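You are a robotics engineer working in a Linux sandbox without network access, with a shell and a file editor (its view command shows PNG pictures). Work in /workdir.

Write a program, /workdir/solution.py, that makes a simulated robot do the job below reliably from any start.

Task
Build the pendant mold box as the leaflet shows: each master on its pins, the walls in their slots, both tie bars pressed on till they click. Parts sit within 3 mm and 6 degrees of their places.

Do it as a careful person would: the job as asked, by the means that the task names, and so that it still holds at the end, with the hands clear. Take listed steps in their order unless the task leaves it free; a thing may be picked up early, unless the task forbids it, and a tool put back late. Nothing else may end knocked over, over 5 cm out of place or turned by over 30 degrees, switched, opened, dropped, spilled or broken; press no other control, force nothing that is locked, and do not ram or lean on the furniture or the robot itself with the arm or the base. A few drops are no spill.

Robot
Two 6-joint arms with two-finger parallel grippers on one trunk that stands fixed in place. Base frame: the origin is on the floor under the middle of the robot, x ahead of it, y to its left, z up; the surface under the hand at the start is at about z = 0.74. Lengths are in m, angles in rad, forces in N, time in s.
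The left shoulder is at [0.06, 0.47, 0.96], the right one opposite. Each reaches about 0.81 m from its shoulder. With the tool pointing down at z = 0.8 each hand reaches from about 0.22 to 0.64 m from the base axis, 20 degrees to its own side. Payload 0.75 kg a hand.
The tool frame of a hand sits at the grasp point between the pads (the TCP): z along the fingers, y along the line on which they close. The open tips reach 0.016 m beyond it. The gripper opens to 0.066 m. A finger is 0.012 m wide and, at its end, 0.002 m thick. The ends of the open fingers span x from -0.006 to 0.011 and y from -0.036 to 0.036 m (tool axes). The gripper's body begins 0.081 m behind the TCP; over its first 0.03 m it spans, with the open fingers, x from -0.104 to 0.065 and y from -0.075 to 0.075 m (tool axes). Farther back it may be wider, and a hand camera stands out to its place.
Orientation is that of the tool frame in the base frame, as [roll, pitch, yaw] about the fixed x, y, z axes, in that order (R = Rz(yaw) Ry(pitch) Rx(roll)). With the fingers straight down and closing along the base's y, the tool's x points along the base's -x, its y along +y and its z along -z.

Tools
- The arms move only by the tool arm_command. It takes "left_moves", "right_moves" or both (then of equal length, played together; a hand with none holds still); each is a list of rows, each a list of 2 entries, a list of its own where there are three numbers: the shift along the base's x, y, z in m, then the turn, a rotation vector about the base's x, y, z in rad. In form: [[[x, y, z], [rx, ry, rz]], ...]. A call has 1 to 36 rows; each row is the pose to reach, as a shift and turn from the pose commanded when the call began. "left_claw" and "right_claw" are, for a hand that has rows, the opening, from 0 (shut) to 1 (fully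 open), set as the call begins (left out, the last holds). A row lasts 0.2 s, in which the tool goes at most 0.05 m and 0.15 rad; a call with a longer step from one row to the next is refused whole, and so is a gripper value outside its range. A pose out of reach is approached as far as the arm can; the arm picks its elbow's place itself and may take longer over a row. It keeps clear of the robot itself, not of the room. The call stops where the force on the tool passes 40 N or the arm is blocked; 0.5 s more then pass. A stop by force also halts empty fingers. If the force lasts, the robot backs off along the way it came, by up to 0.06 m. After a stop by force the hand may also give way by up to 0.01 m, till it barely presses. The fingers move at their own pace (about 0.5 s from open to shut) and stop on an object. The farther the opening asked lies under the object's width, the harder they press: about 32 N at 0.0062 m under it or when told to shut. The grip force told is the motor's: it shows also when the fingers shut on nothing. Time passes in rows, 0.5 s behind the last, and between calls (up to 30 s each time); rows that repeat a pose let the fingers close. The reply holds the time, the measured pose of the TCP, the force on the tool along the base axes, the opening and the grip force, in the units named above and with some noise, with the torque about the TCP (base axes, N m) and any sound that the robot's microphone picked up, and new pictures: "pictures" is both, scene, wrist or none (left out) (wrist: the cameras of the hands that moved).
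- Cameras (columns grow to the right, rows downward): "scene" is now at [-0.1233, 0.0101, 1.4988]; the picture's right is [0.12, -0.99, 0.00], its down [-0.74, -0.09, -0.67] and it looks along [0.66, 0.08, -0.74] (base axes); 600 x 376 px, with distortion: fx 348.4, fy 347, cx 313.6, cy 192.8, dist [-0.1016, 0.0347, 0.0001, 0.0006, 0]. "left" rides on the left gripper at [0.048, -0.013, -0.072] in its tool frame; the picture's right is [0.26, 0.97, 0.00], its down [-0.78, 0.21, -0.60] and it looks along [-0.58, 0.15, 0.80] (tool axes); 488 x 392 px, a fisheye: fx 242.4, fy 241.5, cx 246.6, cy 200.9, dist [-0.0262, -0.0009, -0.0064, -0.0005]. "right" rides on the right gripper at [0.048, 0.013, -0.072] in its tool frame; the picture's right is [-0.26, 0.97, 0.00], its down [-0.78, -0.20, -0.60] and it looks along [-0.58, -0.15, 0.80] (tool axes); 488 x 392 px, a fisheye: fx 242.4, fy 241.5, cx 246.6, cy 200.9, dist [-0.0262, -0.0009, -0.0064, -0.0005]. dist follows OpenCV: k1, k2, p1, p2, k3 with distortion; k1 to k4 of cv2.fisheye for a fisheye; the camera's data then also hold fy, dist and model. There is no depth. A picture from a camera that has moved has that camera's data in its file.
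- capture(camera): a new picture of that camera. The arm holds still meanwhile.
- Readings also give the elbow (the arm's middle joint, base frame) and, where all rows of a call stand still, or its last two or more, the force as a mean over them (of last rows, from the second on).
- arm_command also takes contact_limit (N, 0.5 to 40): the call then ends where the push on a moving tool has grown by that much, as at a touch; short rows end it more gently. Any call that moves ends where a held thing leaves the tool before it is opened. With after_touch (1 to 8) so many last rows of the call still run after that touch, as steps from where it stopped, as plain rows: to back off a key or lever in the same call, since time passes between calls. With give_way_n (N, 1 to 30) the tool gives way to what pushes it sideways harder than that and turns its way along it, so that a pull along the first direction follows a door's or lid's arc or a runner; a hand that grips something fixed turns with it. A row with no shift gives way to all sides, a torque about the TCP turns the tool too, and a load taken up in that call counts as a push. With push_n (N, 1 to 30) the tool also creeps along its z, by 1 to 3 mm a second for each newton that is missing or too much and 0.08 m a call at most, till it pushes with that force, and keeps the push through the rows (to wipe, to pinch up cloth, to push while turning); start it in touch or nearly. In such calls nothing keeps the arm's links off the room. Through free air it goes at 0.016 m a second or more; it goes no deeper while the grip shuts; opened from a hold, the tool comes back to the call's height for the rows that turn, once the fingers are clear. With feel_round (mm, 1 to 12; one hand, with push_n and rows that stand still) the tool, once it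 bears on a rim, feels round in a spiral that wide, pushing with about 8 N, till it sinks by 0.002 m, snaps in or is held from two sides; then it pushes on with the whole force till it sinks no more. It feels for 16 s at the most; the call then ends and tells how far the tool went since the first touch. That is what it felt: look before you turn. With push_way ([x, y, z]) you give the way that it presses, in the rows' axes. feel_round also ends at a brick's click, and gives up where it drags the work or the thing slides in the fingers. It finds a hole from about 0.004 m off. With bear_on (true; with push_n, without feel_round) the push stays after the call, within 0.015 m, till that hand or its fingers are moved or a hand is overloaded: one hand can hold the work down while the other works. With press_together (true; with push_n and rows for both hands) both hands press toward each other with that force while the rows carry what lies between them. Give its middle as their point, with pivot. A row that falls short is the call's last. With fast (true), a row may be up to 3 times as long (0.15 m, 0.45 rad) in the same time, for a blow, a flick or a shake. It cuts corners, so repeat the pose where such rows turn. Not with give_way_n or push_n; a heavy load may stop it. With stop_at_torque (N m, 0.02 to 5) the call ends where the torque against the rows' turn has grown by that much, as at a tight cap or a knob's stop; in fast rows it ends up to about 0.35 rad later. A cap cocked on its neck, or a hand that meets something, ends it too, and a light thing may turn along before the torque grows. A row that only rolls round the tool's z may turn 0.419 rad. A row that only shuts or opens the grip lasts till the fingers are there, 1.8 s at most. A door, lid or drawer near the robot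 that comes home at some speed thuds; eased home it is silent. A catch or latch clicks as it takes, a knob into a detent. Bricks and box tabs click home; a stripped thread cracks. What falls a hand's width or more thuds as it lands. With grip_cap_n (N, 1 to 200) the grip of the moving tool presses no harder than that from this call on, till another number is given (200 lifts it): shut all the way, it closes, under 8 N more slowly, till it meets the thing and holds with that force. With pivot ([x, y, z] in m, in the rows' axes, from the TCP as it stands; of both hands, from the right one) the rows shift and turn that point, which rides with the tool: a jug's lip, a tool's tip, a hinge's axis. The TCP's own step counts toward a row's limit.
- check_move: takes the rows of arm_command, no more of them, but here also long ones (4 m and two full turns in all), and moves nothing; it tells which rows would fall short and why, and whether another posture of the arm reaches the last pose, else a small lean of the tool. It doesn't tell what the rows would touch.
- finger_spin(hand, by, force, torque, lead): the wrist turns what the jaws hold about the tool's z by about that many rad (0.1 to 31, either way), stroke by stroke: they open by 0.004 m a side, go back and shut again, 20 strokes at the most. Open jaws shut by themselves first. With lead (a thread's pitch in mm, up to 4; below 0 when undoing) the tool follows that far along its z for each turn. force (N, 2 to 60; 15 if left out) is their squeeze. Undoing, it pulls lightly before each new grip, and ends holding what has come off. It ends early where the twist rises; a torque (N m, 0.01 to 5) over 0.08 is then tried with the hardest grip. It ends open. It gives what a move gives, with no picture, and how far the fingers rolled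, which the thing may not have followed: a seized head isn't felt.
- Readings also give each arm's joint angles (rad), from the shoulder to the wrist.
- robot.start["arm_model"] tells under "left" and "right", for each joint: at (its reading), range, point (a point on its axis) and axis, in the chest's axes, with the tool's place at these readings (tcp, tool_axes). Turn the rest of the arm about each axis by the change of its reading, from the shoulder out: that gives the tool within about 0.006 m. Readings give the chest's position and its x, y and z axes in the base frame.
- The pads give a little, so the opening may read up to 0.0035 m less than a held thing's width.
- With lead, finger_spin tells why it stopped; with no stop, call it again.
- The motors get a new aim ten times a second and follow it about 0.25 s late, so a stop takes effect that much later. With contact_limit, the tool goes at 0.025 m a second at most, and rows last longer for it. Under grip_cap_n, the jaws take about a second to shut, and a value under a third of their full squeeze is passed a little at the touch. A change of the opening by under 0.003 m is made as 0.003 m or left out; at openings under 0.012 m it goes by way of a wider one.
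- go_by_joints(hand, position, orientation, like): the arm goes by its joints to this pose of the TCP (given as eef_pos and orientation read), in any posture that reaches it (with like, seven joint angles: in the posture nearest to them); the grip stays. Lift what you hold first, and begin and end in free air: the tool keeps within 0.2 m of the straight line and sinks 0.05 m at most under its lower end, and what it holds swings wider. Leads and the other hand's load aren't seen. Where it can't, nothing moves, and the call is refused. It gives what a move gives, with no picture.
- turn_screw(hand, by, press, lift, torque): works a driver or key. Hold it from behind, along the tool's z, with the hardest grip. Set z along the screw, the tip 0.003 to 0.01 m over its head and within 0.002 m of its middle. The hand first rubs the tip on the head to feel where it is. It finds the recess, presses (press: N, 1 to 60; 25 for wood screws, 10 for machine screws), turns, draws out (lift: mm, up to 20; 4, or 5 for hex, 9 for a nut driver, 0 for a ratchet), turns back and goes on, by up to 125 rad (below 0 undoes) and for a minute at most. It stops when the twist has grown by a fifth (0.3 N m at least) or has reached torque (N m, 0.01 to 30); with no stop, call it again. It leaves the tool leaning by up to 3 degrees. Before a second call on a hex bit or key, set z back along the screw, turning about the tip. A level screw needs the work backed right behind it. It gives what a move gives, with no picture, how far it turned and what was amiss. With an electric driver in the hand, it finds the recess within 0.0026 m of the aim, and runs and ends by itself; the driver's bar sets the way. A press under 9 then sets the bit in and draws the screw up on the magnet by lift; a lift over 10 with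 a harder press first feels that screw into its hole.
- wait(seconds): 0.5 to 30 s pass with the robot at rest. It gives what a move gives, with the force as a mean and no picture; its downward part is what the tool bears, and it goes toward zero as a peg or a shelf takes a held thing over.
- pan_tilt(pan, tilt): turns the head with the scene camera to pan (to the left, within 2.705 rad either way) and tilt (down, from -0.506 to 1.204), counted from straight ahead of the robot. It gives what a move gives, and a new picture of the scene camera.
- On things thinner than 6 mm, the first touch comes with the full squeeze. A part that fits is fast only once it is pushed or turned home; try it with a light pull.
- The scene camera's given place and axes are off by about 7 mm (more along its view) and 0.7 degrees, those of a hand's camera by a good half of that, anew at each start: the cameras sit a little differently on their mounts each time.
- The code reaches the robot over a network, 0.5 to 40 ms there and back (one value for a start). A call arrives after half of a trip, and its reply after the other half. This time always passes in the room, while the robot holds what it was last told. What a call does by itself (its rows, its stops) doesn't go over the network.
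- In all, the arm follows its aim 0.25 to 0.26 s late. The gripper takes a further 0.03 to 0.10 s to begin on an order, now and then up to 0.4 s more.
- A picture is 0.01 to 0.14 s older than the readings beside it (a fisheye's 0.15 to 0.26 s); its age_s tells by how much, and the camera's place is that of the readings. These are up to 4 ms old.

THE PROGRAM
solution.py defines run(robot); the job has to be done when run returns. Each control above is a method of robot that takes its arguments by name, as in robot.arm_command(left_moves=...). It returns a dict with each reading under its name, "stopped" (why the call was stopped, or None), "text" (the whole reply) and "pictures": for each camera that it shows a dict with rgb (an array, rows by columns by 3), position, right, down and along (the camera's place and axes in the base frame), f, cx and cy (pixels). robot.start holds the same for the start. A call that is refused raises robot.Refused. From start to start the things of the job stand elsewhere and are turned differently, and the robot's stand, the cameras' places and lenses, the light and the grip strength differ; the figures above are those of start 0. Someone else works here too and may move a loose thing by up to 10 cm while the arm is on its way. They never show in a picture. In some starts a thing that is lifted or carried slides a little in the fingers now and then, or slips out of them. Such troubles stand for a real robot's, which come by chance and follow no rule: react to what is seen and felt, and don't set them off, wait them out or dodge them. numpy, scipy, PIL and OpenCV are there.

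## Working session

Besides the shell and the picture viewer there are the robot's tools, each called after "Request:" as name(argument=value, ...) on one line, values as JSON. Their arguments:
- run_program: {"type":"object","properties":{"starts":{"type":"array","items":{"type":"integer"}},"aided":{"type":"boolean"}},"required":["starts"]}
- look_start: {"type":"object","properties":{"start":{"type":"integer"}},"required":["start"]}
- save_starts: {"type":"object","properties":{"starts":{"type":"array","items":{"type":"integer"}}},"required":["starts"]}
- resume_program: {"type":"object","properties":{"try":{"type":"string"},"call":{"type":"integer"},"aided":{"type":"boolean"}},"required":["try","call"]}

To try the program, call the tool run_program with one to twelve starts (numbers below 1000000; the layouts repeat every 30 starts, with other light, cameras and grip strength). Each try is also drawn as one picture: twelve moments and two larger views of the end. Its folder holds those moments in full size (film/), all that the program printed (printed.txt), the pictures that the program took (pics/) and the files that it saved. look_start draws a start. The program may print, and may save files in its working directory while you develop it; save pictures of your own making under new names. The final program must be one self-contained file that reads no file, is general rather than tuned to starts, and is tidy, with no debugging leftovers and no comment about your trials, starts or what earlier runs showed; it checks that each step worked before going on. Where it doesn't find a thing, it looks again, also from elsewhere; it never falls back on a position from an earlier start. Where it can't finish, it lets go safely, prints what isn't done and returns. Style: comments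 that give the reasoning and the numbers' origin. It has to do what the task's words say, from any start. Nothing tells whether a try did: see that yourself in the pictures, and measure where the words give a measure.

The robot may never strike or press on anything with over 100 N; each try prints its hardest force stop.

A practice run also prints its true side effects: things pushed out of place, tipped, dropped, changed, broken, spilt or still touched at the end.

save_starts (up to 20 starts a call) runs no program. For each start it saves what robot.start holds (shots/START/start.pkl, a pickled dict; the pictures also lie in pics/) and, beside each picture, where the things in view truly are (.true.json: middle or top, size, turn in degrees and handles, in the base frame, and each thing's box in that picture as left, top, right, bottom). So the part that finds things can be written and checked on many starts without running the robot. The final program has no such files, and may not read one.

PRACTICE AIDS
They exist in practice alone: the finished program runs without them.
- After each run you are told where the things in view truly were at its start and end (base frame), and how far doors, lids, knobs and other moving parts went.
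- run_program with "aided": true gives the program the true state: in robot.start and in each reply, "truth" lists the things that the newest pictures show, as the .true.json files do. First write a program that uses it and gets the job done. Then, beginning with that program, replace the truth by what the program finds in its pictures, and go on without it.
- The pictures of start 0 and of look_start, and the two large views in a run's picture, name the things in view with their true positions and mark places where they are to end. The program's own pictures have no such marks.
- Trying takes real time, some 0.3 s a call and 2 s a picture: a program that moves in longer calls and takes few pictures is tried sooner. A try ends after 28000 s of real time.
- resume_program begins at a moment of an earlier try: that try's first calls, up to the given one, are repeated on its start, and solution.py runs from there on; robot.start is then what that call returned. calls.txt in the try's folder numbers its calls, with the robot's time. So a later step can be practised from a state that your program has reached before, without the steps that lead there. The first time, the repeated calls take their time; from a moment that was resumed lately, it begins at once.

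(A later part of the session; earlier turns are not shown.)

```bash
cd /workdir; cat src/2_vision.py src/3_arm.py
```

```text
# ---------------------------------------------------------------- pictures and edge fitting

class Picture:
    """One picture with its lens; points are given in the camera's frame."""

    def __init__(self, data):
        self.rgb = np.ascontiguousarray(data["rgb"][..., :3])
        self.smooth = cv2.GaussianBlur(self.rgb.astype(np.float32), (0, 0), 0.6)
        self.focal = np.array([data["f"], data.get("fy", data["f"])])
        self.centre = np.array([data["cx"], data["cy"]])
        self.dist = np.asarray(data["dist"], float)
        self.fisheye = data["model"] == "fisheye"
        u, _, v = np.linalg.svd(np.c_[data["right"], data["down"], data["along"]])
        self.pose = pose(u @ v, data["position"])
        self.blocked = np.zeros(self.rgb.shape[:2], np.uint8)
        if self.fisheye:  # the image circle ends about 60 degrees off the axis
            rows, cols = np.indices(self.blocked.shape)
            off = np.hypot(cols - self.centre[0], rows - self.centre[1]) / self.focal[0]
            self.blocked[off > 0.99] = 1
        self.blocked[:3] = self.blocked[-3:] = self.blocked[:, :3] = self.blocked[:, -3:] = 1
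        self._tensor = None

    def project(self, X):
        k = self.dist
        if self.fisheye:
            r = np.hypot(X[..., 0], X[..., 1]) + 1e-12
            theta = np.minimum(np.arctan2(r, X[..., 2]), 1.4)
            t2 = theta * theta
            m = X[..., :2] * (theta * (1 + t2 * (k[0] + t2 * (k[1] + t2 * (k[2] + t2 * k[3])))) / r)[..., None]
        else:
            m = X[..., :2] / np.maximum(X[..., 2:], 1e-3)
            r2 = np.minimum((m * m).sum(-1, keepdims=True), 2.0)
            m = m * (1 + r2 * (k[0] + r2 * (k[1] + r2 * k[4])))
        return m * self.focal + self.centre

    def free(self, uv):
        col = np.clip(np.round(uv[..., 0]), 0, self.blocked.shape[1] - 1).astype(int)
        row = np.clip(np.round(uv[..., 1]), 0, self.blocked.shape[0] - 1).astype(int)
        return self.blocked[row, col] == 0

    def tinted(self, hue):
        """A copy that shows only how much of this hue (degrees) there is."""
        other = copy.copy(self)
        tint = self.smooth @ np.float32(np.cos((hue - np.array([0, 120, 240])) * DEG))
        other.smooth, other._tensor = np.dstack([np.maximum(tint, 0)] * 2), None
        return other

    def without(self, solids):
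        """A copy in which the outlines of these solids, given with their poses, are blanked out."""
        other = copy.copy(self)
        other.blocked = self.blocked.copy()
        for solid, T in solids:
            X = apply(T, solid.points)
            uv = self.project((X[:, None] + X).reshape(-1, 3))  # with the edges' middles, as the lens bends them
            cv2.polylines(other.blocked, [cv2.convexHull(np.int32(uv.round()))], True, 1, 5)
        return other

    def tensor(self):
        """Colour structure tensor (xx, xy, yy), which gives the edge strength in any direction."""
        if self._tensor is None:
            soft = cv2.GaussianBlur(self.smooth, (0, 0), 0.8)
            gx, gy = (cv2.Sobel(soft, cv2.CV_32F, a, 1 - a) / 8 for a in (1, 0))
            self._tensor = np.dstack([(gx * gx).sum(2), (gx * gy).sum(2), (gy * gy).sum(2)])
        return self._tensor


def sample(image, uv):
    """Bilinear look-up at uv (rows x columns x 2)."""
    return cv2.remap(image, uv.astype(np.float32), None, cv2.INTER_LINEAR, borderMode=cv2.BORDER_REPLICATE)


def hidden(X, screens, margin):
    """Which points (camera frame) lie behind one of the screens, given as (solid, pose) pairs."""
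    result = np.zeros(len(X), bool)
    for solid, T in screens:
        back = inv(T)
        result |= solid.hides(back[:3, 3], apply(back, X), margin)
    return result


def visible_edges(picture, T, edges, solids, screens):
    """The edges of a model at T that neither its own solids (with poses in its frame) nor the screens hide."""
    X = apply(T, edges.point)
    keep = picture.free(picture.project(X)) & ((unit(X) * (edges.face @ T[:3, :3].T)).sum(1) < -0.04)
    edges, X = edges[keep], X[keep]
    return edges[~hidden(X, [(solid, T @ S) for solid, S in solids], -0.6 * MM) & ~hidden(X, screens, 1.2 * MM)]


def project_edges(picture, T, edges):
    """Places of the edge points in the picture, outward normals there, and pixels per metre along them."""
    X = apply(T, edges.point)
    uv = picture.project(X)
    along = unit(picture.project(X + 1e-4 * edges.along @ T[:3, :3].T) - uv)
    normal = np.c_[-along[:, 1], along[:, 0]]
    gain = ((picture.project(X + 1e-4 * edges.out @ T[:3, :3].T) - uv) * normal).sum(1) * 1e4
    return uv, normal * np.where(gain < 0, -1, 1)[:, None], np.abs(gain)


def measure_edges(picture, uv, normal, gain, kind, reach):
    """Looks along each normal for its edge or drawn line; gives offsets in pixels and which were found."""
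    # The filter for a drawn line (2 mm wide) follows its size in the picture.
    step = np.where(kind == LINE, np.clip(gain * 0.3 * MM, 0.45, 1.0), 0.5)
    half = int(reach / 0.45) + 7
    s = step[:, None] * np.arange(-half, half + 1)
    profile = sample(picture.smooth, uv[:, None] + normal[:, None] * s[..., None])
    slope = gaussian_filter1d(profile, 1.2, axis=1, order=1) * 2
    rise = slope.sum(2) / np.sqrt(3)
    vivid = gaussian_filter1d(profile.mean(2) + 0.5 * np.ptp(profile, axis=2), 1.3, axis=1)
    flanks = np.roll(vivid, 5, 1), np.roll(vivid, -5, 1)
    line = np.where(vivid > np.maximum(*flanks) + 3, vivid - (flanks[0] + flanks[1]) / 2, 0) / 2
    response = np.choose(kind[:, None], [norm(slope), rise, line])
    before, after = np.roll(response, 1, 1), np.roll(response, -1, 1)
    peak = (response >= before) & (response > after) & (response > 4.5) & (np.abs(s) <= reach)
    # A clear edge near the expected place beats a stronger one farther off.
    merit = np.where(peak, np.sqrt(np.clip(response, 0, 60)) * np.exp(-(s / reach) ** 2), 0)
    at = np.arange(len(uv)), merit.argmax(1)
    fine = 0.5 * (before[at] - after[at]) / (before[at] - 2 * response[at] + after[at] - 1e-9)
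    return s[at] + step * np.clip(fine, -1, 1), peak[at]


class Fit:
    """A fitted pose (camera from model), its information matrix, and the share of the edges that agree.

    `share` goes by the edges' weights. `plain` goes by their number, and allows for the swelling
    of a part that is too near to be in focus.
    """

    def __init__(self, T, info=0.0, share=0.0, plain=0.0):
        self.T, self.info, self.share, self.plain = T, info, share, plain


def fit_edges(picture, T, visible, prior, reaches=(5, 3, 2, 1.5), prior_pose=None):
    """Robust Gauss-Newton fit of a pose; visible(T) gives the edges to use, prior is about prior_pose."""
    prior_pose = T if prior_pose is None else prior_pose
    for reach in reaches:
        edges = visible(T)
        if len(edges) < 8:
            return Fit(T)
        uv, normal, gain = project_edges(picture, T, edges)
        offset, found = measure_edges(picture, uv, normal, gain, edges.kind, reach)
        target = uv + normal * offset[:, None]
        scale = max(0.35, reach / 5)
        # Bright faces swell by about a quarter pixel; that is solved for too, or it would pass for nearness.
        swell = np.array([1.0, -1.0, 0.0])[edges.kind]
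        for _ in range(4):
            X = apply(T, edges.point)
            uv = picture.project(X)
            J = np.stack([((picture.project(X + 1e-5 * T[:3, k]) - uv) * normal).sum(1) * 1e5 for k in range(3)], 1)
            J = np.c_[J, np.cross(edges.point, J)]
            error = ((target - uv) * normal).sum(1)
            # Neighbouring points err together, so each counts as if it were good to 0.6 pixels only.
            weight = found * edges.weight / (1 + (error / scale) ** 2) / 0.6 ** 2
            pull = weight * swell / (weight @ swell ** 2 + 0.25 ** -2)
            weighted = J * weight[:, None] - np.outer(pull, (weight * swell) @ J)
            info = J.T @ weighted
            T = T @ from_vector(np.linalg.solve(
                info + prior, weighted.T @ error - prior @ to_vector(inv(prior_pose) @ T)))
    tolerance = np.maximum(0.8, 0.35 * MM * gain)  # bevels blur an edge by so much
    good = found & (np.abs(error) < tolerance)
    swollen = found & (np.abs(error - np.clip(pull @ error, 0, 1.5) * swell) < tolerance)
    return Fit(T, info, np.average(good, weights=edges.weight), np.mean(good | swollen))


def search_edges(picture, T, edges, trials):
    """Scores trial offsets (x, y, z, yaw in the model's frame) by the edge strength under the model."""
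    scores = []
    for part in np.array_split(trials, len(trials) // 1500 + 1):
        c, s = np.cos(part[:, 3:]), np.sin(part[:, 3:])

        def placed(P):
            X = np.stack([c * P[:, 0] - s * P[:, 1], s * P[:, 0] + c * P[:, 1], P[:, 2] + 0 * c], -1)
            return picture.project(apply(T, X + part[:, None, :3]))

        uv = placed(edges.point)
        d = unit(placed(edges.point + 1e-4 * edges.along) - uv)
        t = sample(picture.tensor(), uv)
        across = t[..., 0] * d[..., 1] ** 2 - 2 * t[..., 1] * d[..., 0] * d[..., 1] + t[..., 2] * d[..., 0] ** 2
        strength = np.sqrt(np.maximum(across, 0)) - np.sqrt(np.maximum(t[..., 0] + t[..., 2] - across, 0))
        # Capped, so that many agreeing points count for more than a few strong ones.
        strength = np.where(picture.free(uv), np.clip(strength / 14, -0.3, 1), 0.2)
        scores.append(np.average(strength, axis=1, weights=edges.weight))
    return np.concatenate(scores)


def sweep(picture, T, edges, cover, count):
    """The best poses near T on a grid 1.5 pixels fine that takes in 2.5 standard deviations."""
    edges = edges[::len(edges) // 130 + 1]
    eye, radius = inv(T)[:3, 3], norm(edges.point[:, :2]).max()
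    distance = norm(eye - edges.point.mean(0))
    ray = unit(eye - edges.point.mean(0))
    step = 1.5 * distance / picture.focal[0]
    # A change of height is tried along the line of sight, where it only changes the size.
    mix = np.array([[1, 0, ray[0], 0], [0, 1, ray[1], 0], [0, 0, ray[2], 0], [0, 0, 0, 1]])
    back = np.linalg.pinv(mix) @ np.eye(6)[[0, 1, 2, 5]]
    halves = 2.5 * np.sqrt(np.diag(back @ cover @ back.T))
    steps = step * np.array([1, 1, distance / radius, 1 / radius])
    steps *= max(np.prod(2 * halves / steps + 1) / 20000, 1) ** 0.25
    trials = grid(*map(span, halves, steps))
    scores = search_edges(picture, T, edges, trials @ mix.T)
    for _ in range(count):
        best = trials[scores.argmax()]
        yield T @ flat(*mix @ best)
        scores[(np.abs(trials - best) / steps).max(1) < 1.5] = -1


def locate(picture, T, cover, edges, solids, screens, start=None, hue=None):
    """Fits a shape that is expected at T with this covariance; if it isn't right there, sweeps for it.

    A wide sweep goes by the shape's hue, as it would otherwise catch on the background.
    """
    def visible(at):
        return visible_edges(picture, at, edges, solids, screens)

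    prior = np.linalg.inv(cover)
    fit = fit_edges(picture, T if start is None else start, visible, prior, prior_pose=T)
    if fit.share < 0.88 and len(visible(T)) >= 8:
        wide = hue is not None
        for guess in sweep(picture.tinted(hue) if wide else picture, T, visible(T), cover, 6 if wide else 3):
            fit = max(fit, fit_edges(picture, guess, visible, prior, (3, 2, 1.5, 1.5), T), key=lambda f: f.share)
            if fit.share > 0.88 or fit.share < 0.45 and not wide:  # settled, or nothing like it
                break
    return fit


def model_error(picture, T, model):
    """Covariance of what even a good fit is off by, from shadows, glare and bevels: a part of a pixel."""
    distance = norm(T[:3, 3])
    pixel, ray = distance / picture.focal[0], T[:3, :3].T @ T[:3, 3] / distance
    cover = np.diag([0.1 * MM + 0.15 * pixel] * 3 + [0.1 * DEG + 0.4 * pixel / model.radius] * 3) ** 2
    cover[:3, :3] += np.outer(ray, ray) * (0.25 * distance * pixel / model.radius) ** 2
    return cover


def hue_fits(picture, T, model, screens):
    """Whether a part at T shows its hue. Glare turns level tops almost white, and then they can't tell."""
    ring = contour(model.outline, 0, step=4 * MM).point * 0.8
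    X = apply(T, ring + (0, 0, model.height * (0.75 if model in WALLS else 1)))
    uv = picture.project(X[~hidden(X, screens, 2 * MM)])
    uv = uv[picture.free(uv)]
    if len(uv) < 5:
        return False
    hue, saturation, value = cv2.cvtColor(sample(picture.smooth, uv[None]), cv2.COLOR_RGB2HSV)[0].T
    pale = saturation < (0.1 if model in FALLEN.values() else 0.22)  # a bare rectangle could be a piece of table
    grey = (saturation < 0.3) & (value < 150)
    return np.mean(((np.abs(wrap((hue - model.hue) * DEG)) < 40 * DEG) | pale) & ~grey) > 0.7


def likely_poses(picture, planes, edges, yaws, half, pixel):
    """Where level edges match best, in a box of this half size on any of some planes: scores and poses.

    The picture is laid flat on each plane, at the edges' height. An edge is written as its strength
    times exp(2i * direction), so that one correlation for each yaw scores every place.
    """
    xs, ys = span(half[0], pixel), span(half[1], pixel)
    points, fields = grid(xs, ys, edges.point[:1, 2]).reshape(len(xs), len(ys), 3), []
    for plane in planes:
        uv = picture.project(apply(plane, points))
        gx, gy = np.gradient(cv2.GaussianBlur(sample(picture.smooth, uv), (0, 0), 0.8), axis=(0, 1))
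        field = ((gx + 1j * gy) ** 2).sum(2)
        strength = np.sqrt(np.abs(field)) + 1e-6
        fields.append(field / strength ** 2 * np.minimum(strength / 12, 1) * picture.free(uv))
    shape = [fft.next_fast_len(n + int(norm(edges.point[:, :2]).max() / pixel)) for n in points.shape[:2]]
    spectra = fft.fft2(np.complex64(fields), shape)
    best, best_yaw = np.zeros((2, len(planes), len(xs), len(ys)), np.float32)
    for yaw in yaws:
        turned = edges.moved(turn(2, yaw))
        template = np.zeros(shape, np.complex64)
        np.add.at(template, tuple(np.round(turned.point[:, :2] / pixel).astype(int).T),
                  (turned.along[:, 1] - 1j * turned.along[:, 0]) ** 2 / len(edges))
        score = fft.ifft2(spectra * fft.fft2(template).conj()).real[:, :len(xs), :len(ys)]
        best_yaw[score > best] = yaw
        best = np.maximum(best, score)
    peaks = np.argwhere((best == [cv2.dilate(layer, np.ones((11, 11))) for layer in best]) & (best > 0.25))
    return [(best[k, i, j], planes[k] @ flat(xs[i], ys[j], 0, best_yaw[k, i, j])) for k, i, j in peaks]


def slopes(steepest, step=15 * DEG):
    """Turns that tilt a level plane every way, about a step apart."""
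    result = []
    for tilt in np.arange(0, steepest + step / 2, step):
        for way in np.linspace(0, 2 * np.pi, int(2 * np.pi * np.sin(tilt) / step) + 1, endpoint=False):
            result.append(turn(2, way) @ turn(1, tilt) @ turn(2, -way))
    return result


# ---------------------------------------------------------------- arm kinematics and motion
# Link sizes are those of robot.start["arm_model"]: the upper arm goes 0.3 m up and 0.06 m ahead,
# the forearm is 0.3 m long, and the TCP lies 0.2 m from the wrist.

SHOULDER = {"left": np.array([0.06, 0.47, 0.96]), "right": np.array([0.06, -0.47, 0.96])}
UPPER, CRANK, FORE, WRIST = np.hypot(0.3, 0.06), np.arctan2(0.06, 0.3), 0.3, 0.2
OPENING = 0.066
TOUCH = np.zeros(3)  # as a force: a move that may meet something
CRUISE = 1.07  # height of the wrist at which the tips and a held wall clear the finished box by 2 cm


def forward(hand, q):
    return (shift(*SHOULDER[hand]) @ turn(2, q[0]) @ turn(1, q[1]) @ shift(0.06, 0, 0.3) @ turn(1, q[2])
            @ shift(z=FORE) @ turn(2, q[3]) @ turn(1, q[4]) @ turn(2, q[5]) @ shift(z=WRIST))


def inverse(hand, T):
    """Joint angles (elbow up) for one pose or an array of them; beyond reach the elbow comes out straight."""
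    R = T[..., :3, :3]
    w = T[..., :3, 3] - WRIST * R[..., 2] - SHOULDER[hand]
    bend = np.arccos(np.clip((norm(w) ** 2 - UPPER ** 2 - FORE ** 2) / (2 * UPPER * FORE), -1, 1))
    swing = np.arctan2(w[..., 1], w[..., 0])
    slope = np.arctan2(norm(w[..., :2]), w[..., 2]) + np.arctan2(UPPER * np.sin(bend), FORE + UPPER * np.cos(bend))
    y = np.stack([-np.sin(swing), np.cos(swing), 0 * swing], -1)
    z = np.stack([np.cos(swing) * np.sin(slope), np.sin(swing) * np.sin(slope), np.cos(slope)], -1)
    W = np.stack([np.cross(y, z), y, z], -2) @ R
    return np.stack([swing, slope - bend - CRANK, bend + CRANK, np.arctan2(W[..., 1, 2], W[..., 0, 2]),
                     np.arccos(np.clip(W[..., 2, 2], -1, 1)), np.arctan2(W[..., 2, 1], -W[..., 2, 0])], -1)


def jacobian(hand, q):
    return np.array([change(forward(hand, q), forward(hand, q + 1e-5 * v)) * 1e5 for v in np.eye(6)]).T


def slack(q):
    """How far (rad) a posture stays from the stretched arm and from the joints' ends."""
    return np.min([q[..., 2] - 0.42, 2 * (1.22 - q[..., 1]), 2.98 - np.abs(q[..., 5]), q[..., 4] - 0.3,
                   2.15 - q[..., 4], 1.5 - np.abs(q[..., 3])], axis=0)


def raised(tools):
    tools = np.array(tools)
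    tools[..., 2, 3] = CRUISE + WRIST * tools[..., 2, 2]
    return tools


class Head:
    """The scene camera; its offset is a small move in its own frame."""

    name, held = "scene", None

    def __init__(self, offset, slots):
        self.offset, self.slots, self.pose = offset, slots, np.eye(4)

    def camera(self):
        return self.pose @ from_vector(self.offset)


class Arm:
    """Moves one arm to true poses, in spite of its soft joints.

    A joint comes to rest short of its command by its friction band, and the whole arm sags. Bands
    and sag are learnt from every free move and added to the next command. A move ends with the
    command in the middle of the bands, where the joints neither creep nor push.
    """

    # Joint steps below these (0.25 mm at the tool) are left out: the motors don't follow them.
    LEAST = np.array([0.5, 0.5, 0.7, 1.2, 1.2, 2.0]) * 1e-3
    STIFFNESS = np.array([160, 240, 240, 40, 90, 30])  # N m / rad, from how the read torques grow in a push
    SCATTER = np.array([1.0, 1.0, 1.5, 4, 4, 3]) * 1e-3  # of one arrival, in m and rad

    def __init__(self, robot, name, offset, slots):
        self.robot, self.name = robot, name
        self.offset, self.slots = offset, slots  # true less read joint angles; the Map keeps them up to date
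        self.mount, self.glances = nominal_mount(name), []
        self.held, self.leeway = None, None  # a Thing, and how well its seat in the hand is known
        self.q, self.travel, self.sounds, self.failures = None, 0.0, [], []
        self.sag, self.band = np.zeros(6), np.array([4.2, 10.5, 5.8, 2, 3, 5.4]) * 1e-3
        self.doubt = np.diag(np.r_[[6] * 3, [15] * 3, 0.3 * self.band / 1e-3] * 1e-3) ** 2
        self.read(robot.start)
        self.command = pose(DOWN[:3, :3], self.aim(self.q)[:3, 3])  # the hands start out pointing down

    def read(self, reply):
        R = Rotation.from_euler("xyz", reply[self.name + "_orientation"]).as_matrix()
        self.reading = pose(R, reply[self.name + "_eef_pos"])
        q = inverse(self.name, self.reading)
        self.travel += 0 if self.q is None else norm(q - self.q)
        self.q, self.gap = q, reply[self.name + "_finger_gap"]
        self.force = np.array(reply[self.name + "_wrist_force"])

    def tool(self):
        return forward(self.name, self.q + self.offset)

    def camera(self):
        return self.tool() @ self.mount

    def above(self, T, more=0.0):
        """The pose at cruising height or more, drawn toward the shoulder if it would be out of reach there."""
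        T = shift(z=more) @ raised(T)
        while inverse(self.name, T)[2] < 0.42:
            T = shift(*3 * MM * unit(SHOULDER[self.name][:2] - (T[:2, 3] - WRIST * T[:2, 2]))) @ T
        return T

    def calibrate(self, data):
        """Finds how the camera sits on the hand from the open fingers; a mean of pictures blurs the rest away."""
        self.glances.append(data["rgb"].astype(np.float32))
        picture, nominal = Picture(dict(data, rgb=np.mean(self.glances, 0))), nominal_mount(self.name)
        edges = finger_edges(self.gap).moved(inv(nominal))
        edges = edges[picture.free(picture.project(edges.point))]
        trials = grid(span(6 * MM, MM), span(6 * MM, MM), span(15 * MM, 1.5 * MM), [0])
        start = flat(*trials[search_edges(picture, np.eye(4), edges[::2], trials).argmax()])
        fit = fit_edges(picture, start, lambda T: edges, spread([2.2, 2.2, 4.6], 0.4), prior_pose=np.eye(4))
        if fit.share > 0.5:
            self.mount = nominal @ inv(fit.T)

    def aim(self, q):
        """The command that holds these joint readings against gravity."""
        weight = np.array([0, 0.028 * norm(forward(self.name, q)[:2, 3] - SHOULDER[self.name][:2]),
                           0.04 * np.sin(q[1] + q[2]) - 0.03, 0, 0, 0])
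        return nudged(forward(self.name, q - weight), -self.sag)

    def send(self, commands, **options):
        """Plays commanded poses, a call for each 30 rows; tells whether they all ran."""
        rows = []
        for A, B in zip([self.command] + commands, commands):
            step = change(A, B)
            count = 1 + int(max(norm(step[:3]) / 0.045, norm(step[3:]) / 0.14))  # the limits of one row
            rows += [nudged(A, step * (k + 1) / count) for k in range(count)]
        for first in range(0, len(rows), 30):
            part = rows[first:first + 30]
            moves = [change(self.command, T).reshape(2, 3).tolist() for T in part]
            reply = self.robot.arm_command(**{self.name + "_moves": moves}, **options)
            self.read(reply)
            self.sounds += re.findall(r"\b(snap|click|pop)", " ".join(re.findall("heard: .*", reply["text"])))
            if reply["stopped"] or "as far as the arm can" in reply["text"]:
                self.command = self.reading  # the robot has done the same
                self.doubt[:6, :6] += np.diag(3 * self.SCATTER) ** 2
                return False
            self.command = part[-1]
        return True

    def path(self, start, end, step):
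        """Joint angles on the way, slow at both ends.

        The wrist goes straight, so it stays within reach, and the hand turns about the upright the
        way round that its last joint allows, so that what it holds stays level.
        """
        A, B = (forward(self.name, q) @ shift(z=-WRIST) for q in (start, end))
        yaw = end[0] - start[0] - end[5] + start[5]
        rest = change(A, pose((turn(2, -yaw) @ B)[:3, :3], B[:3, 3]))
        count = int(np.ceil(1.25 * max(norm(rest[:3]) / step, abs(yaw + rest[5]) / 0.1, norm(rest[3:]) / 0.07, 0.1)))
        t = np.arange(1, count + 1) / count
        wrists = [nudged(nudged(A, s * rest), np.r_[0, 0, 0, 0, 0, s * yaw]) for s in t - np.sin(2 * np.pi * t) / 25]
        return list(inverse(self.name, np.array(wrists) @ shift(z=WRIST)))

    def lead(self, q, force):
        """How far each joint's command has to lie ahead for the tool to push with this force, and not aside."""
        return force @ jacobian(self.name, q)[:3] / self.STIFFNESS

    def follow(self, targets, step=0.03, force=None, **options):
        """Goes through true tool poses, pushing with a force; with none, the free arrival teaches the friction."""
        ends = [inverse(self.name, T) - self.offset for T in targets]
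        if slack(np.array(ends)).min() < -0.15:
            raise Trouble("a pose is out of the %s arm's reach" % self.name)
        mark, way, commands = self.q, np.zeros(6), []
        for q in sum((self.path(a, b, step) for a, b in zip([self.q] + ends, ends)), []):
            moved = np.abs(q - mark) > self.LEAST
            way, mark = np.where(moved, np.sign(q - mark), way), np.where(moved, q, mark)
            commands.append(self.aim(q + self.band * way + (0 if force is None else self.lead(q, force))))
        self.doubt[:6, :6] += np.diag(2 * self.SCATTER) ** 2 * min(norm(ends[-1] - self.q) + 0.02, 1)
        done = self.send(commands + [commands[-1]] * 2 + [self.aim(ends[-1])] * (force is None), **options)
        if done and force is None:
            self.learn(ends[-1], way)
        return done

    def learn(self, q, way):
        """One Kalman step on the sag and the bands, from how the arrival missed."""
        wanted, J = forward(self.name, q), jacobian(self.name, q)
        H, idle = np.c_[np.eye(6), -J * way], J * self.band * (way == 0)
        gain = self.doubt @ H.T @ np.linalg.inv(H @ self.doubt @ H.T + np.diag(self.SCATTER ** 2) + idle @ idle.T)
        step = gain @ change(wanted, self.reading)
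        self.sag, self.band = self.sag + step[:6], np.clip(self.band + step[6:], 0, 0.03)
        self.doubt -= gain @ H @ self.doubt

    def miss(self, target):
        """Distance from a pose, with turns counted at 50 mm."""
        error = change(self.tool(), target)
        return np.hypot(norm(error[:3]), 0.05 * norm(error[3:]))

    def move(self, *targets, step=0.03, within=4 * MM, **options):
        """A free move, touched up till it ends close enough."""
        for _ in range(4):
            if not self.follow(targets, step, **options):
                raise Trouble("the %s arm was stopped on its way" % self.name)
            if self.miss(targets[-1]) < within:
                break
            targets = targets[-1:]

    def clicked(self):
        """Whether the last sound was that of a catch taking, not of one letting go."""
        return bool(self.sounds) and self.sounds[-1] != "pop"

    def press(self, most):
        """Pushes down harder and harder, and straight by the force readings, till it clicks; then eases off."""
        q, start, force = self.q, self.reading[2, 3], np.zeros(3)
        for _ in range(9):
            force -= np.clip((0, 0, most + 3) - self.force, -6, 6) * (0.5, 0.5, 1)
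            if not self.send([self.aim(q + self.lead(q, force))] * 3) or self.clicked() or self.force[2] > most:
                break
            if start - self.reading[2, 3] > 9 * MM:
                break  # the tips have slid off
        self.send([self.aim(self.q)] * 2)

    def claw(self, gap):
        return {self.name + "_claw": float(np.clip(gap / OPENING, 0, 1))}

    def grip(self, gap):
        self.send([self.command] * 4, **self.claw(gap))
```

```bash
cd /workdir; cat src/4_map.py
```

```text
# ---------------------------------------------------------------- the map of the table

class Thing:
    """One thing of the job: loose on the table, or carried at its seat by the base, the rack or a hand.

    Its model is that of its kind, unless it has fallen on its side.
    """

    def __init__(self, model, slots):
        self.kind, self.model, self.slots = model, model, slots
        self.known, self.askew, self.carrier, self.seat = False, False, None, None
        self.spot = None  # where to look for it first, once it has gone missing


class View:
    """A picture, the eye that took it, and the things that it has confirmed."""

    def __init__(self, data, eye):
        self.picture, self.eye, self.seen = Picture(data), eye, set()


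class Map:
    """One Kalman filter over the errors of both arms and the head and the pose of every thing.

    Each sighting corrects the arm as well as the thing, so that right after a look the hand's pose
    and the poses of the things near it agree, whatever the motors read.
    """

    ARM_ERROR = np.array([15, 15, 15, 30, 30, 45]) * 1e-3  # joint readings: 2 to 6 degrees at the tool
    TABLE_BOX = (0.45, 0.03), (0.32, 0.46)  # centre and half size of all that the hands can reach

    def __init__(self, robot):
        self.robot = robot
        models = [LEAFLET, BASE, RACK, *MASTERS, BAR, BAR] + [model for model, _ in RACK_SEATS]
        self.things = [Thing(model, 18 + 6 * k + np.arange(6)) for k, model in enumerate(models)]
        self.leaflet, self.base, self.rack = self.things[:3]
        for wall_thing, (_, seat) in zip(self.things[-4:], RACK_SEATS):
            wall_thing.carrier, wall_thing.seat = self.rack, seat
        self.x = np.zeros(18 + 6 * len(models))
        self.P = np.zeros((len(self.x),) * 2)
        self.P[:18, :18] = np.diag(np.r_[self.ARM_ERROR, self.ARM_ERROR, 0.007, 0.007, 0.012, [0.7 * DEG] * 3] ** 2)
        self.left, self.right = (Arm(robot, name, self.x[k:k + 6], k + np.arange(6)) for name, k in zip(HANDS, (0, 6)))
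        self.head = Head(self.x[12:18], 12 + np.arange(6))
        for arm in (self.left, self.right):
            arm.calibrate(robot.start["pictures"][arm.name])

    def pose(self, thing):
        if thing.carrier is None:
            x, y, z, roll, pitch, yaw = self.x[thing.slots]
            return flat(x, y, z, yaw) @ turn(1, pitch) @ turn(0, roll)
        return (thing.carrier.tool() if isinstance(thing.carrier, Arm) else self.pose(thing.carrier)) @ thing.seat

    def put(self, eye, thing, T, mm, deg, askew=False):
        """Forgets what was known of a thing: by this eye's reckoning it now lies loose about here.

        Unless it is askew it rests flat on the table, which fixes its height, roll and pitch.
        """
        thing.known, thing.askew, thing.carrier = True, askew, None
        free = np.array([1, 1, askew, askew, askew, 1], bool)
        self.x[thing.slots] = np.where(free, np.r_[T[:3, 3], Rotation.from_matrix(T[:3, :3]).as_euler("xyz")],
                                       (0, 0, thing.model.rest, 0, 0, 0))
        self.P[thing.slots] = self.P[:, thing.slots] = 0
        self.P[thing.slots, thing.slots] = free / np.diag(spread(mm, deg))
        # It shares that eye's errors.
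        H, share = self.expect(eye, thing)[1], np.eye(len(self.x))
        share[np.ix_(thing.slots[free], eye.slots)] = -np.linalg.pinv(H[:, thing.slots[free]]) @ H[:, eye.slots]
        self.P = share @ self.P @ share.T

    def lose(self, thing):
        """Gives a thing up as missing; on the bare table a wall will lie on its side."""
        if thing is self.rack and not self.load(thing):
            return  # it can be found only by its walls, so it had better be kept where it was last seen
        if thing.carrier or not thing.askew:  # a find askew may have been a false one
            thing.spot = self.pose(thing)[:2, 3]
        thing.known, thing.carrier = False, None
        thing.model = FALLEN[thing.kind] if thing.kind in WALLS else thing.kind

    def loose(self):
        return [thing for thing in self.things if thing.carrier is None]

    def load(self, carrier):
        return [thing for thing in self.things if thing.carrier is carrier]

    def missing(self):
        return [thing for thing in self.loose() if not thing.known]

    def shape(self, thing):
        """Edges and solids of a thing with all that it carries; edges that the load covers are left out."""
        edges, solids = [thing.model.edges], [(solid, np.eye(4)) for solid in thing.model.solids]
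        for part in self.load(thing):
            edges[0] = edges[0][part.model.solids[0].distance(apply(inv(part.seat), edges[0].point)) > 2.5 * MM]
            edges.append(part.model.edges.moved(part.seat))
            solids.append((part.model.solids[0], part.seat))
        return join(edges), solids

    def solids(self, *without):
        """All that stands on the table, as (solid, pose) pairs."""
        result = []
        for thing in self.loose():
            if thing.known:
                result += [(solid, self.pose(part)) for part in [thing] + self.load(thing) if part not in without
                           for solid in part.model.solids]
        return result

    def screens(self, eye, thing):
        """What may hide a thing from an eye, in the camera's frame."""
        result = self.solids(thing, *self.load(thing)) + [PLATFORM]
        for arm in (self.left, self.right):
            result += fingers(arm.tool(), arm.gap + 3 * MM * bool(arm.held))  # a grip reads too narrow
            if arm.held not in (None, thing):
                result.append((arm.held.model.solids[0], self.pose(arm.held)))
        back = inv(eye.camera())
        return [(solid, back @ T) for solid, T in result]

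    def expect(self, eye, thing):
        """A thing's pose in the camera's frame, and how that depends on the state."""
        T = inv(eye.camera()) @ self.pose(thing)
        H = np.zeros((6, len(self.x)))
        for k in {*eye.slots, *(thing.carrier or thing).slots}:
            self.x[k] += 1e-5
            H[:, k] = to_vector(inv(eye.camera() @ T) @ self.pose(thing)) * 1e5
            self.x[k] -= 1e-5
        return T, H

    def observe(self, view, thing, start=None):
        """Fits a thing where it is expected and learns from it. Gives None if too little of it is in view."""
        edges, solids = self.shape(thing)
        T, H = self.expect(view.eye, thing)
        screens = self.screens(view.eye, thing)
        if len(visible_edges(view.picture, T, edges, solids, screens)) < np.clip(0.2 * len(edges), 30, 200):
            return None
        for tries in (1, 2, 3):
            cover = H @ self.P @ H.T + model_error(view.picture, T, thing.model)
            fit = locate(view.picture, T, cover, edges, solids, screens, start)
            moved, prior = to_vector(inv(T) @ fit.T), np.linalg.inv(cover)
            surprising = moved @ prior @ moved > 25  # one in 3000 by chance
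            if fit.share < (0.5 if thing in (self.base, self.rack) else 0.62) + 0.14 * tries * surprising:
                return False
            if not surprising:
                break
            # A good fit in an odd place: the thing has been nudged, or the arm reads worse than usual.
            self.P[thing.slots, thing.slots] += np.array([norm(moved[:2]), norm(moved[:2]), 0, 0, 0, moved[5]]) ** 2
            self.P[view.eye.slots, view.eye.slots] += (2e-3 * 3 ** tries) ** 2
            start = fit.T
        else:
            return False
        gain = self.P @ H.T @ prior
        self.x += gain @ moved
        self.P -= gain @ (cover - np.linalg.inv(fit.info + prior)) @ gain.T
        view.seen.add(thing)
        return True

    def observe_held(self, view):
        """Fits the part in the hand that took the picture.

        It is as it was, or has swung about the line on which the pads close, or has slid between
        them; each bolder account has to fit clearly better.
        """
        arm, part = view.eye, view.eye.held
        down = -arm.tool()[2]
        pads = shift(PAD_X, 0, TIP - 5 * MM) @ turn(1, np.arctan2(down[0], down[2])) @ turn(0, np.pi / 2)  # y is down
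        screens, still, swinging = self.screens(arm, part), np.eye(4), spread(0.3, [0.3, 0.3, 6])
        if part.model in WALLS:  # seen edge-on, and deep enough in the fingers to slide far
            bolder = [(still, swinging, 0.1, None)] + [
                (flat(0, slide, 0, swing), spread([2.5, 3, 0.5], [1, 1, 4]), 0.16, part.model.hue)
                for slide, swing in grid([6 * MM, 17 * MM], span(14 * DEG, 14 * DEG))]
        else:
            bolder = [(still, swinging, 0.15, None), (still, spread([3, 3, 0.5], [2, 4, 8]), 0.25, None)]
        # A wall's long edges agree wherever it has slid to, so more than half is asked of it.
        merit, best = 0.56 if part.model in WALLS else 0.42, None
        for moved, leeway, penalty, hue in [(still, arm.leeway, 0, None)] + bolder:
            if merit < 0.95 - penalty:
                seat = moved @ inv(pads) @ part.seat
                fit = locate(view.picture, inv(arm.mount) @ pads, np.linalg.inv(leeway),
                             close_up(part.model).moved(seat), [(part.model.solids[0], seat)], screens, hue=hue)
                if (fit.share + fit.plain) / 2 - penalty > merit:
                    merit, best = (fit.share + fit.plain) / 2 - penalty, arm.mount @ fit.T @ seat
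        if best is not None:
            part.seat, arm.leeway = best, spread(0.15, 0.15)
            view.seen.add(part)

    def sits(self, view, part):
        """Whether the picture agrees with a part being in its seat; on top of pins or pegs it would be 7 mm off."""
        T, screens, (edges, solids) = self.expect(view.eye, part)[0], self.screens(view.eye, part), self.shape(part)
        if len(visible_edges(view.picture, T, edges, solids, screens)) < 25:
            return True
        fit = locate(view.picture, T, np.linalg.inv(spread(1.0, [1, 1, 2])), edges, solids, screens)
        top = contour(part.model.outline, part.model.height).point
        return fit.share > 0.5 and norm(apply(inv(T) @ fit.T, top) - top).max() < 4.5 * MM

    def candidates(self, view, thing):
        """Good fits of a thing's model anywhere flat on the table, each as merit, fit and thing."""
        model, picture, (centre, half) = thing.model, view.picture, self.TABLE_BOX
        edges, solids = self.shape(thing)
        screens, level = self.screens(view.eye, thing), top_edges(model, edges)
        # The base's outline looks the same both ways round; the drawn lines decide in the fit.
        ways = (0, np.pi) if thing is self.base else (0,)
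        yaws = model.yaws(5 * MM, len(ways))
        if thing is self.leaflet:
            yaws, centre, half = span(30 * DEG, 1.5 * DEG) - np.pi / 2, (0.65, 0), (0.17, 0.35)  # behind, facing us
        loose = 8 if view.eye is self.head else 3
        # Only its holes tell how a flower or a disc is turned, and they are too fine for the first search.
        cover = np.linalg.inv(spread([25 if thing is self.leaflet else loose, loose, 8],
                                     [1.5, 1.5, 40 if model in MASTERS else 2]))
        small, table = model.hue is not None, inv(view.eye.camera()) @ shift(*centre, model.rest)
        # Every wall of the rack has to show: three of them would also fit half a turn round and one slot on.
        coloured = [(model, np.eye(4))] * small + [(w.model, w.seat) for w in self.load(thing) if thing is self.rack]
        likely = sorted(likely_poses(picture, [table], level, yaws, half, 2 * MM), key=lambda entry: -entry[0])
        # The head's picture is too coarse to part the two edges of a wall's top, so fewer of the rack's agree.
        least = 0.84 if small else 0.58 if thing is self.rack and view.eye is self.head else 0.68
        for score, T in ((score, T @ turn(2, way)) for score, T in likely[:12] for way in ways):
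            shown = len(visible_edges(picture, T, level, [], screens)) / len(level)
            if shown < (0.7 if small else 0.5) or small and norm(T[:3, 3]) > 0.46:  # farther off, masters look alike
                continue
            fit = locate(picture, T, cover, edges, solids, screens)
            if fit.share > least and all(hue_fits(picture, fit.T @ seat, part, screens) for part, seat in coloured):
                yield fit.share + 0.1 * shown + (0 if small else score), fit, thing

    def find(self, view, things):
        """Looks for things flat on the table; where two models fit the same spot, the better one takes it."""
        fits = [entry for thing in things for entry in self.candidates(view, thing)]
        for _, fit, thing in sorted(fits, key=lambda entry: -entry[0]):
            T = view.eye.camera() @ fit.T
            if thing not in view.seen and not self.taken(thing, T):
                self.put(view.eye, thing, T, 10, 3)
                thing.known = bool(self.observe(view, thing, fit.T))

    def free_seats(self, kind):
        """The empty places for a kind of part on the base and in the rack, as (carrier, seat) pairs."""
        seats = [(self.base, place) for model, place in PLACES if model is kind]
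        seats += [(self.rack, slot) for _, slot in RACK_SEATS if kind in WALLS]
        return [(carrier, seat) for carrier, seat in seats
                if all(norm((seat - other.seat)[:3, 3]) > 0.01 for other in self.load(carrier))]

    def strays(self, view, part, model):
        """Good fits of a model near where a part went missing, at any height and slant.

        Each is given as merit, pose, model, and by how many mm it may be off.
        """
        camera, solids, others = view.eye.camera(), [(model.solids[0], np.eye(4))], self.solids(part)
        back, screens, level = inv(camera), self.screens(view.eye, part), top_edges(model, model.edges)
        alike = [(other.model.solids[0], self.pose(other)) for other in self.things
                 if other.model.hue == model.hue and (other.known or other.carrier)]
        misleading = alike + fingers(view.eye.tool(), view.eye.gap)
        picture = view.picture.without([(solid, back @ T) for solid, T in misleading])
        pixel, likely = 3 * MM if model in FALLEN.values() else 2 * MM, []
        for slope in slopes((30 if model in WALLS else 45) * DEG):
            plane = back @ shift(*part.spot, TABLE + 0.03) @ slope
            if plane[:3, 2] @ unit(plane[:3, 3]) < -0.45:  # not seen too much from the side
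                planes = [plane @ shift(z=z) for z in span(0.03 + 0.06 * norm(slope[:2, 2]), 0.012)]
                likely += likely_poses(picture, planes, level, model.yaws(2.5 * pixel), [model.radius + 0.1] * 2, pixel)

        def shown(T):
            """How much of its top would show; nothing if it would be off colour, afloat, or sunk into something."""
            X = apply(camera @ T, model.edges.point[::4])
            if not hue_fits(picture, T, model, screens[-12:]) or X[:, 2].min() < TABLE - 0.01:
                return 0
            gap = min(X[:, 2].min() - TABLE, *(solid.distance(apply(inv(S), X)).min() for solid, S in others))
            return -0.015 < gap < 0.009 and len(visible_edges(picture, T, level, solids, screens)) / len(level)

        def strength(T):
            edges = visible_edges(picture, T, model.edges, solids, screens)
            return search_edges(picture, T, edges, np.zeros((1, 4)))[0]

        likely = [T for _, T in sorted(likely, key=lambda entry: -entry[0])[:1500] if shown(T) > 0.6]
        guesses = [(T, spread([3, 3, 6], [8, 8, 40 if model in MASTERS else 2]), 0)
                   for T in sorted(likely, key=strength)[-15:]]
        if model in WALLS:  # it may well have dropped into a slot
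            guesses += [(back @ self.pose(carrier) @ seat, spread([5, 0.7, 0.7], 0.7), 0.1)
                        for carrier, seat in self.free_seats(model) if carrier in view.seen]
        for T, leeway, bonus in guesses:
            fit = locate(picture, T, np.linalg.inv(leeway), model.edges, solids, screens)
            if fit.share + bonus > 0.77 and shown(fit.T) > 0.6:
                yield fit.share + bonus + 0.1 * shown(fit.T), camera @ fit.T, model, 2 if bonus else 15

    def find_stray(self, view, part):
        """Looks for a dropped part that may have come to lie on other things, or on its side."""
        models = [model for model in (part.kind, FALLEN.get(part.kind)) if model]
        fits = [entry for model in models for entry in self.strays(view, part, model)]
        if fits:
            _, T, part.model, mm = max(fits, key=lambda entry: entry[0])
            self.put(view.eye, part, T, mm, 0.7 * mm, askew=True)
            if not self.observe(view, part):
                self.lose(part)

    def taken(self, thing, T):
        """Whether something else is known to stand where a thing would be at this pose."""
        resting = flat(*T[:2, 3], thing.model.rest, yaw_of(T))  # a first fit is the least sure of its height
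        core = apply(resting, contour(0.6 * thing.model.outline, 1 * MM, step=4 * MM).point)
        return any(solid.distance(apply(inv(S), core)).min() < 0 for solid, S in self.solids(thing, *self.load(thing)))

    def capture(self, eye):
        data = self.robot.capture(camera=eye.name)["pictures"][eye.name]
        if eye is self.head:
            eye.pose = Picture(data).pose
        else:
            # The readings' error changes with the posture, by about 0.4 degrees a joint over one radian.
            self.P[eye.slots, eye.slots] += 7e-3 ** 2 * min(eye.travel, 2) + 1.5e-3 ** 2
            eye.travel = 0
            if eye.gap > 0.98 * OPENING and len(eye.glances) < 5:
                eye.calibrate(data)
        return View(data, eye)

    def look(self, eye, near=0.33):
        """Takes a picture and brings the map up to date for all that lies near enough to be judged."""
        view = self.capture(eye)
        if eye.held:
            self.observe_held(view)
        for thing in self.loose():
            if thing.known and norm(self.pose(thing)[:3, 3] - eye.camera()[:3, 3]) < near and thing is not self.leaflet:
                if self.observe(view, thing) is False:
                    self.lose(thing)  # someone has moved it
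        self.find(view, [thing for thing in self.missing() if thing.model.hue is None])
        # The parts are too small for the head, and the outlines drawn on a base not yet found would pass for them.
        if eye is not self.head and self.base.known:
            self.find(view, [thing for thing in self.missing() if thing.model.hue is not None])
        return view
```

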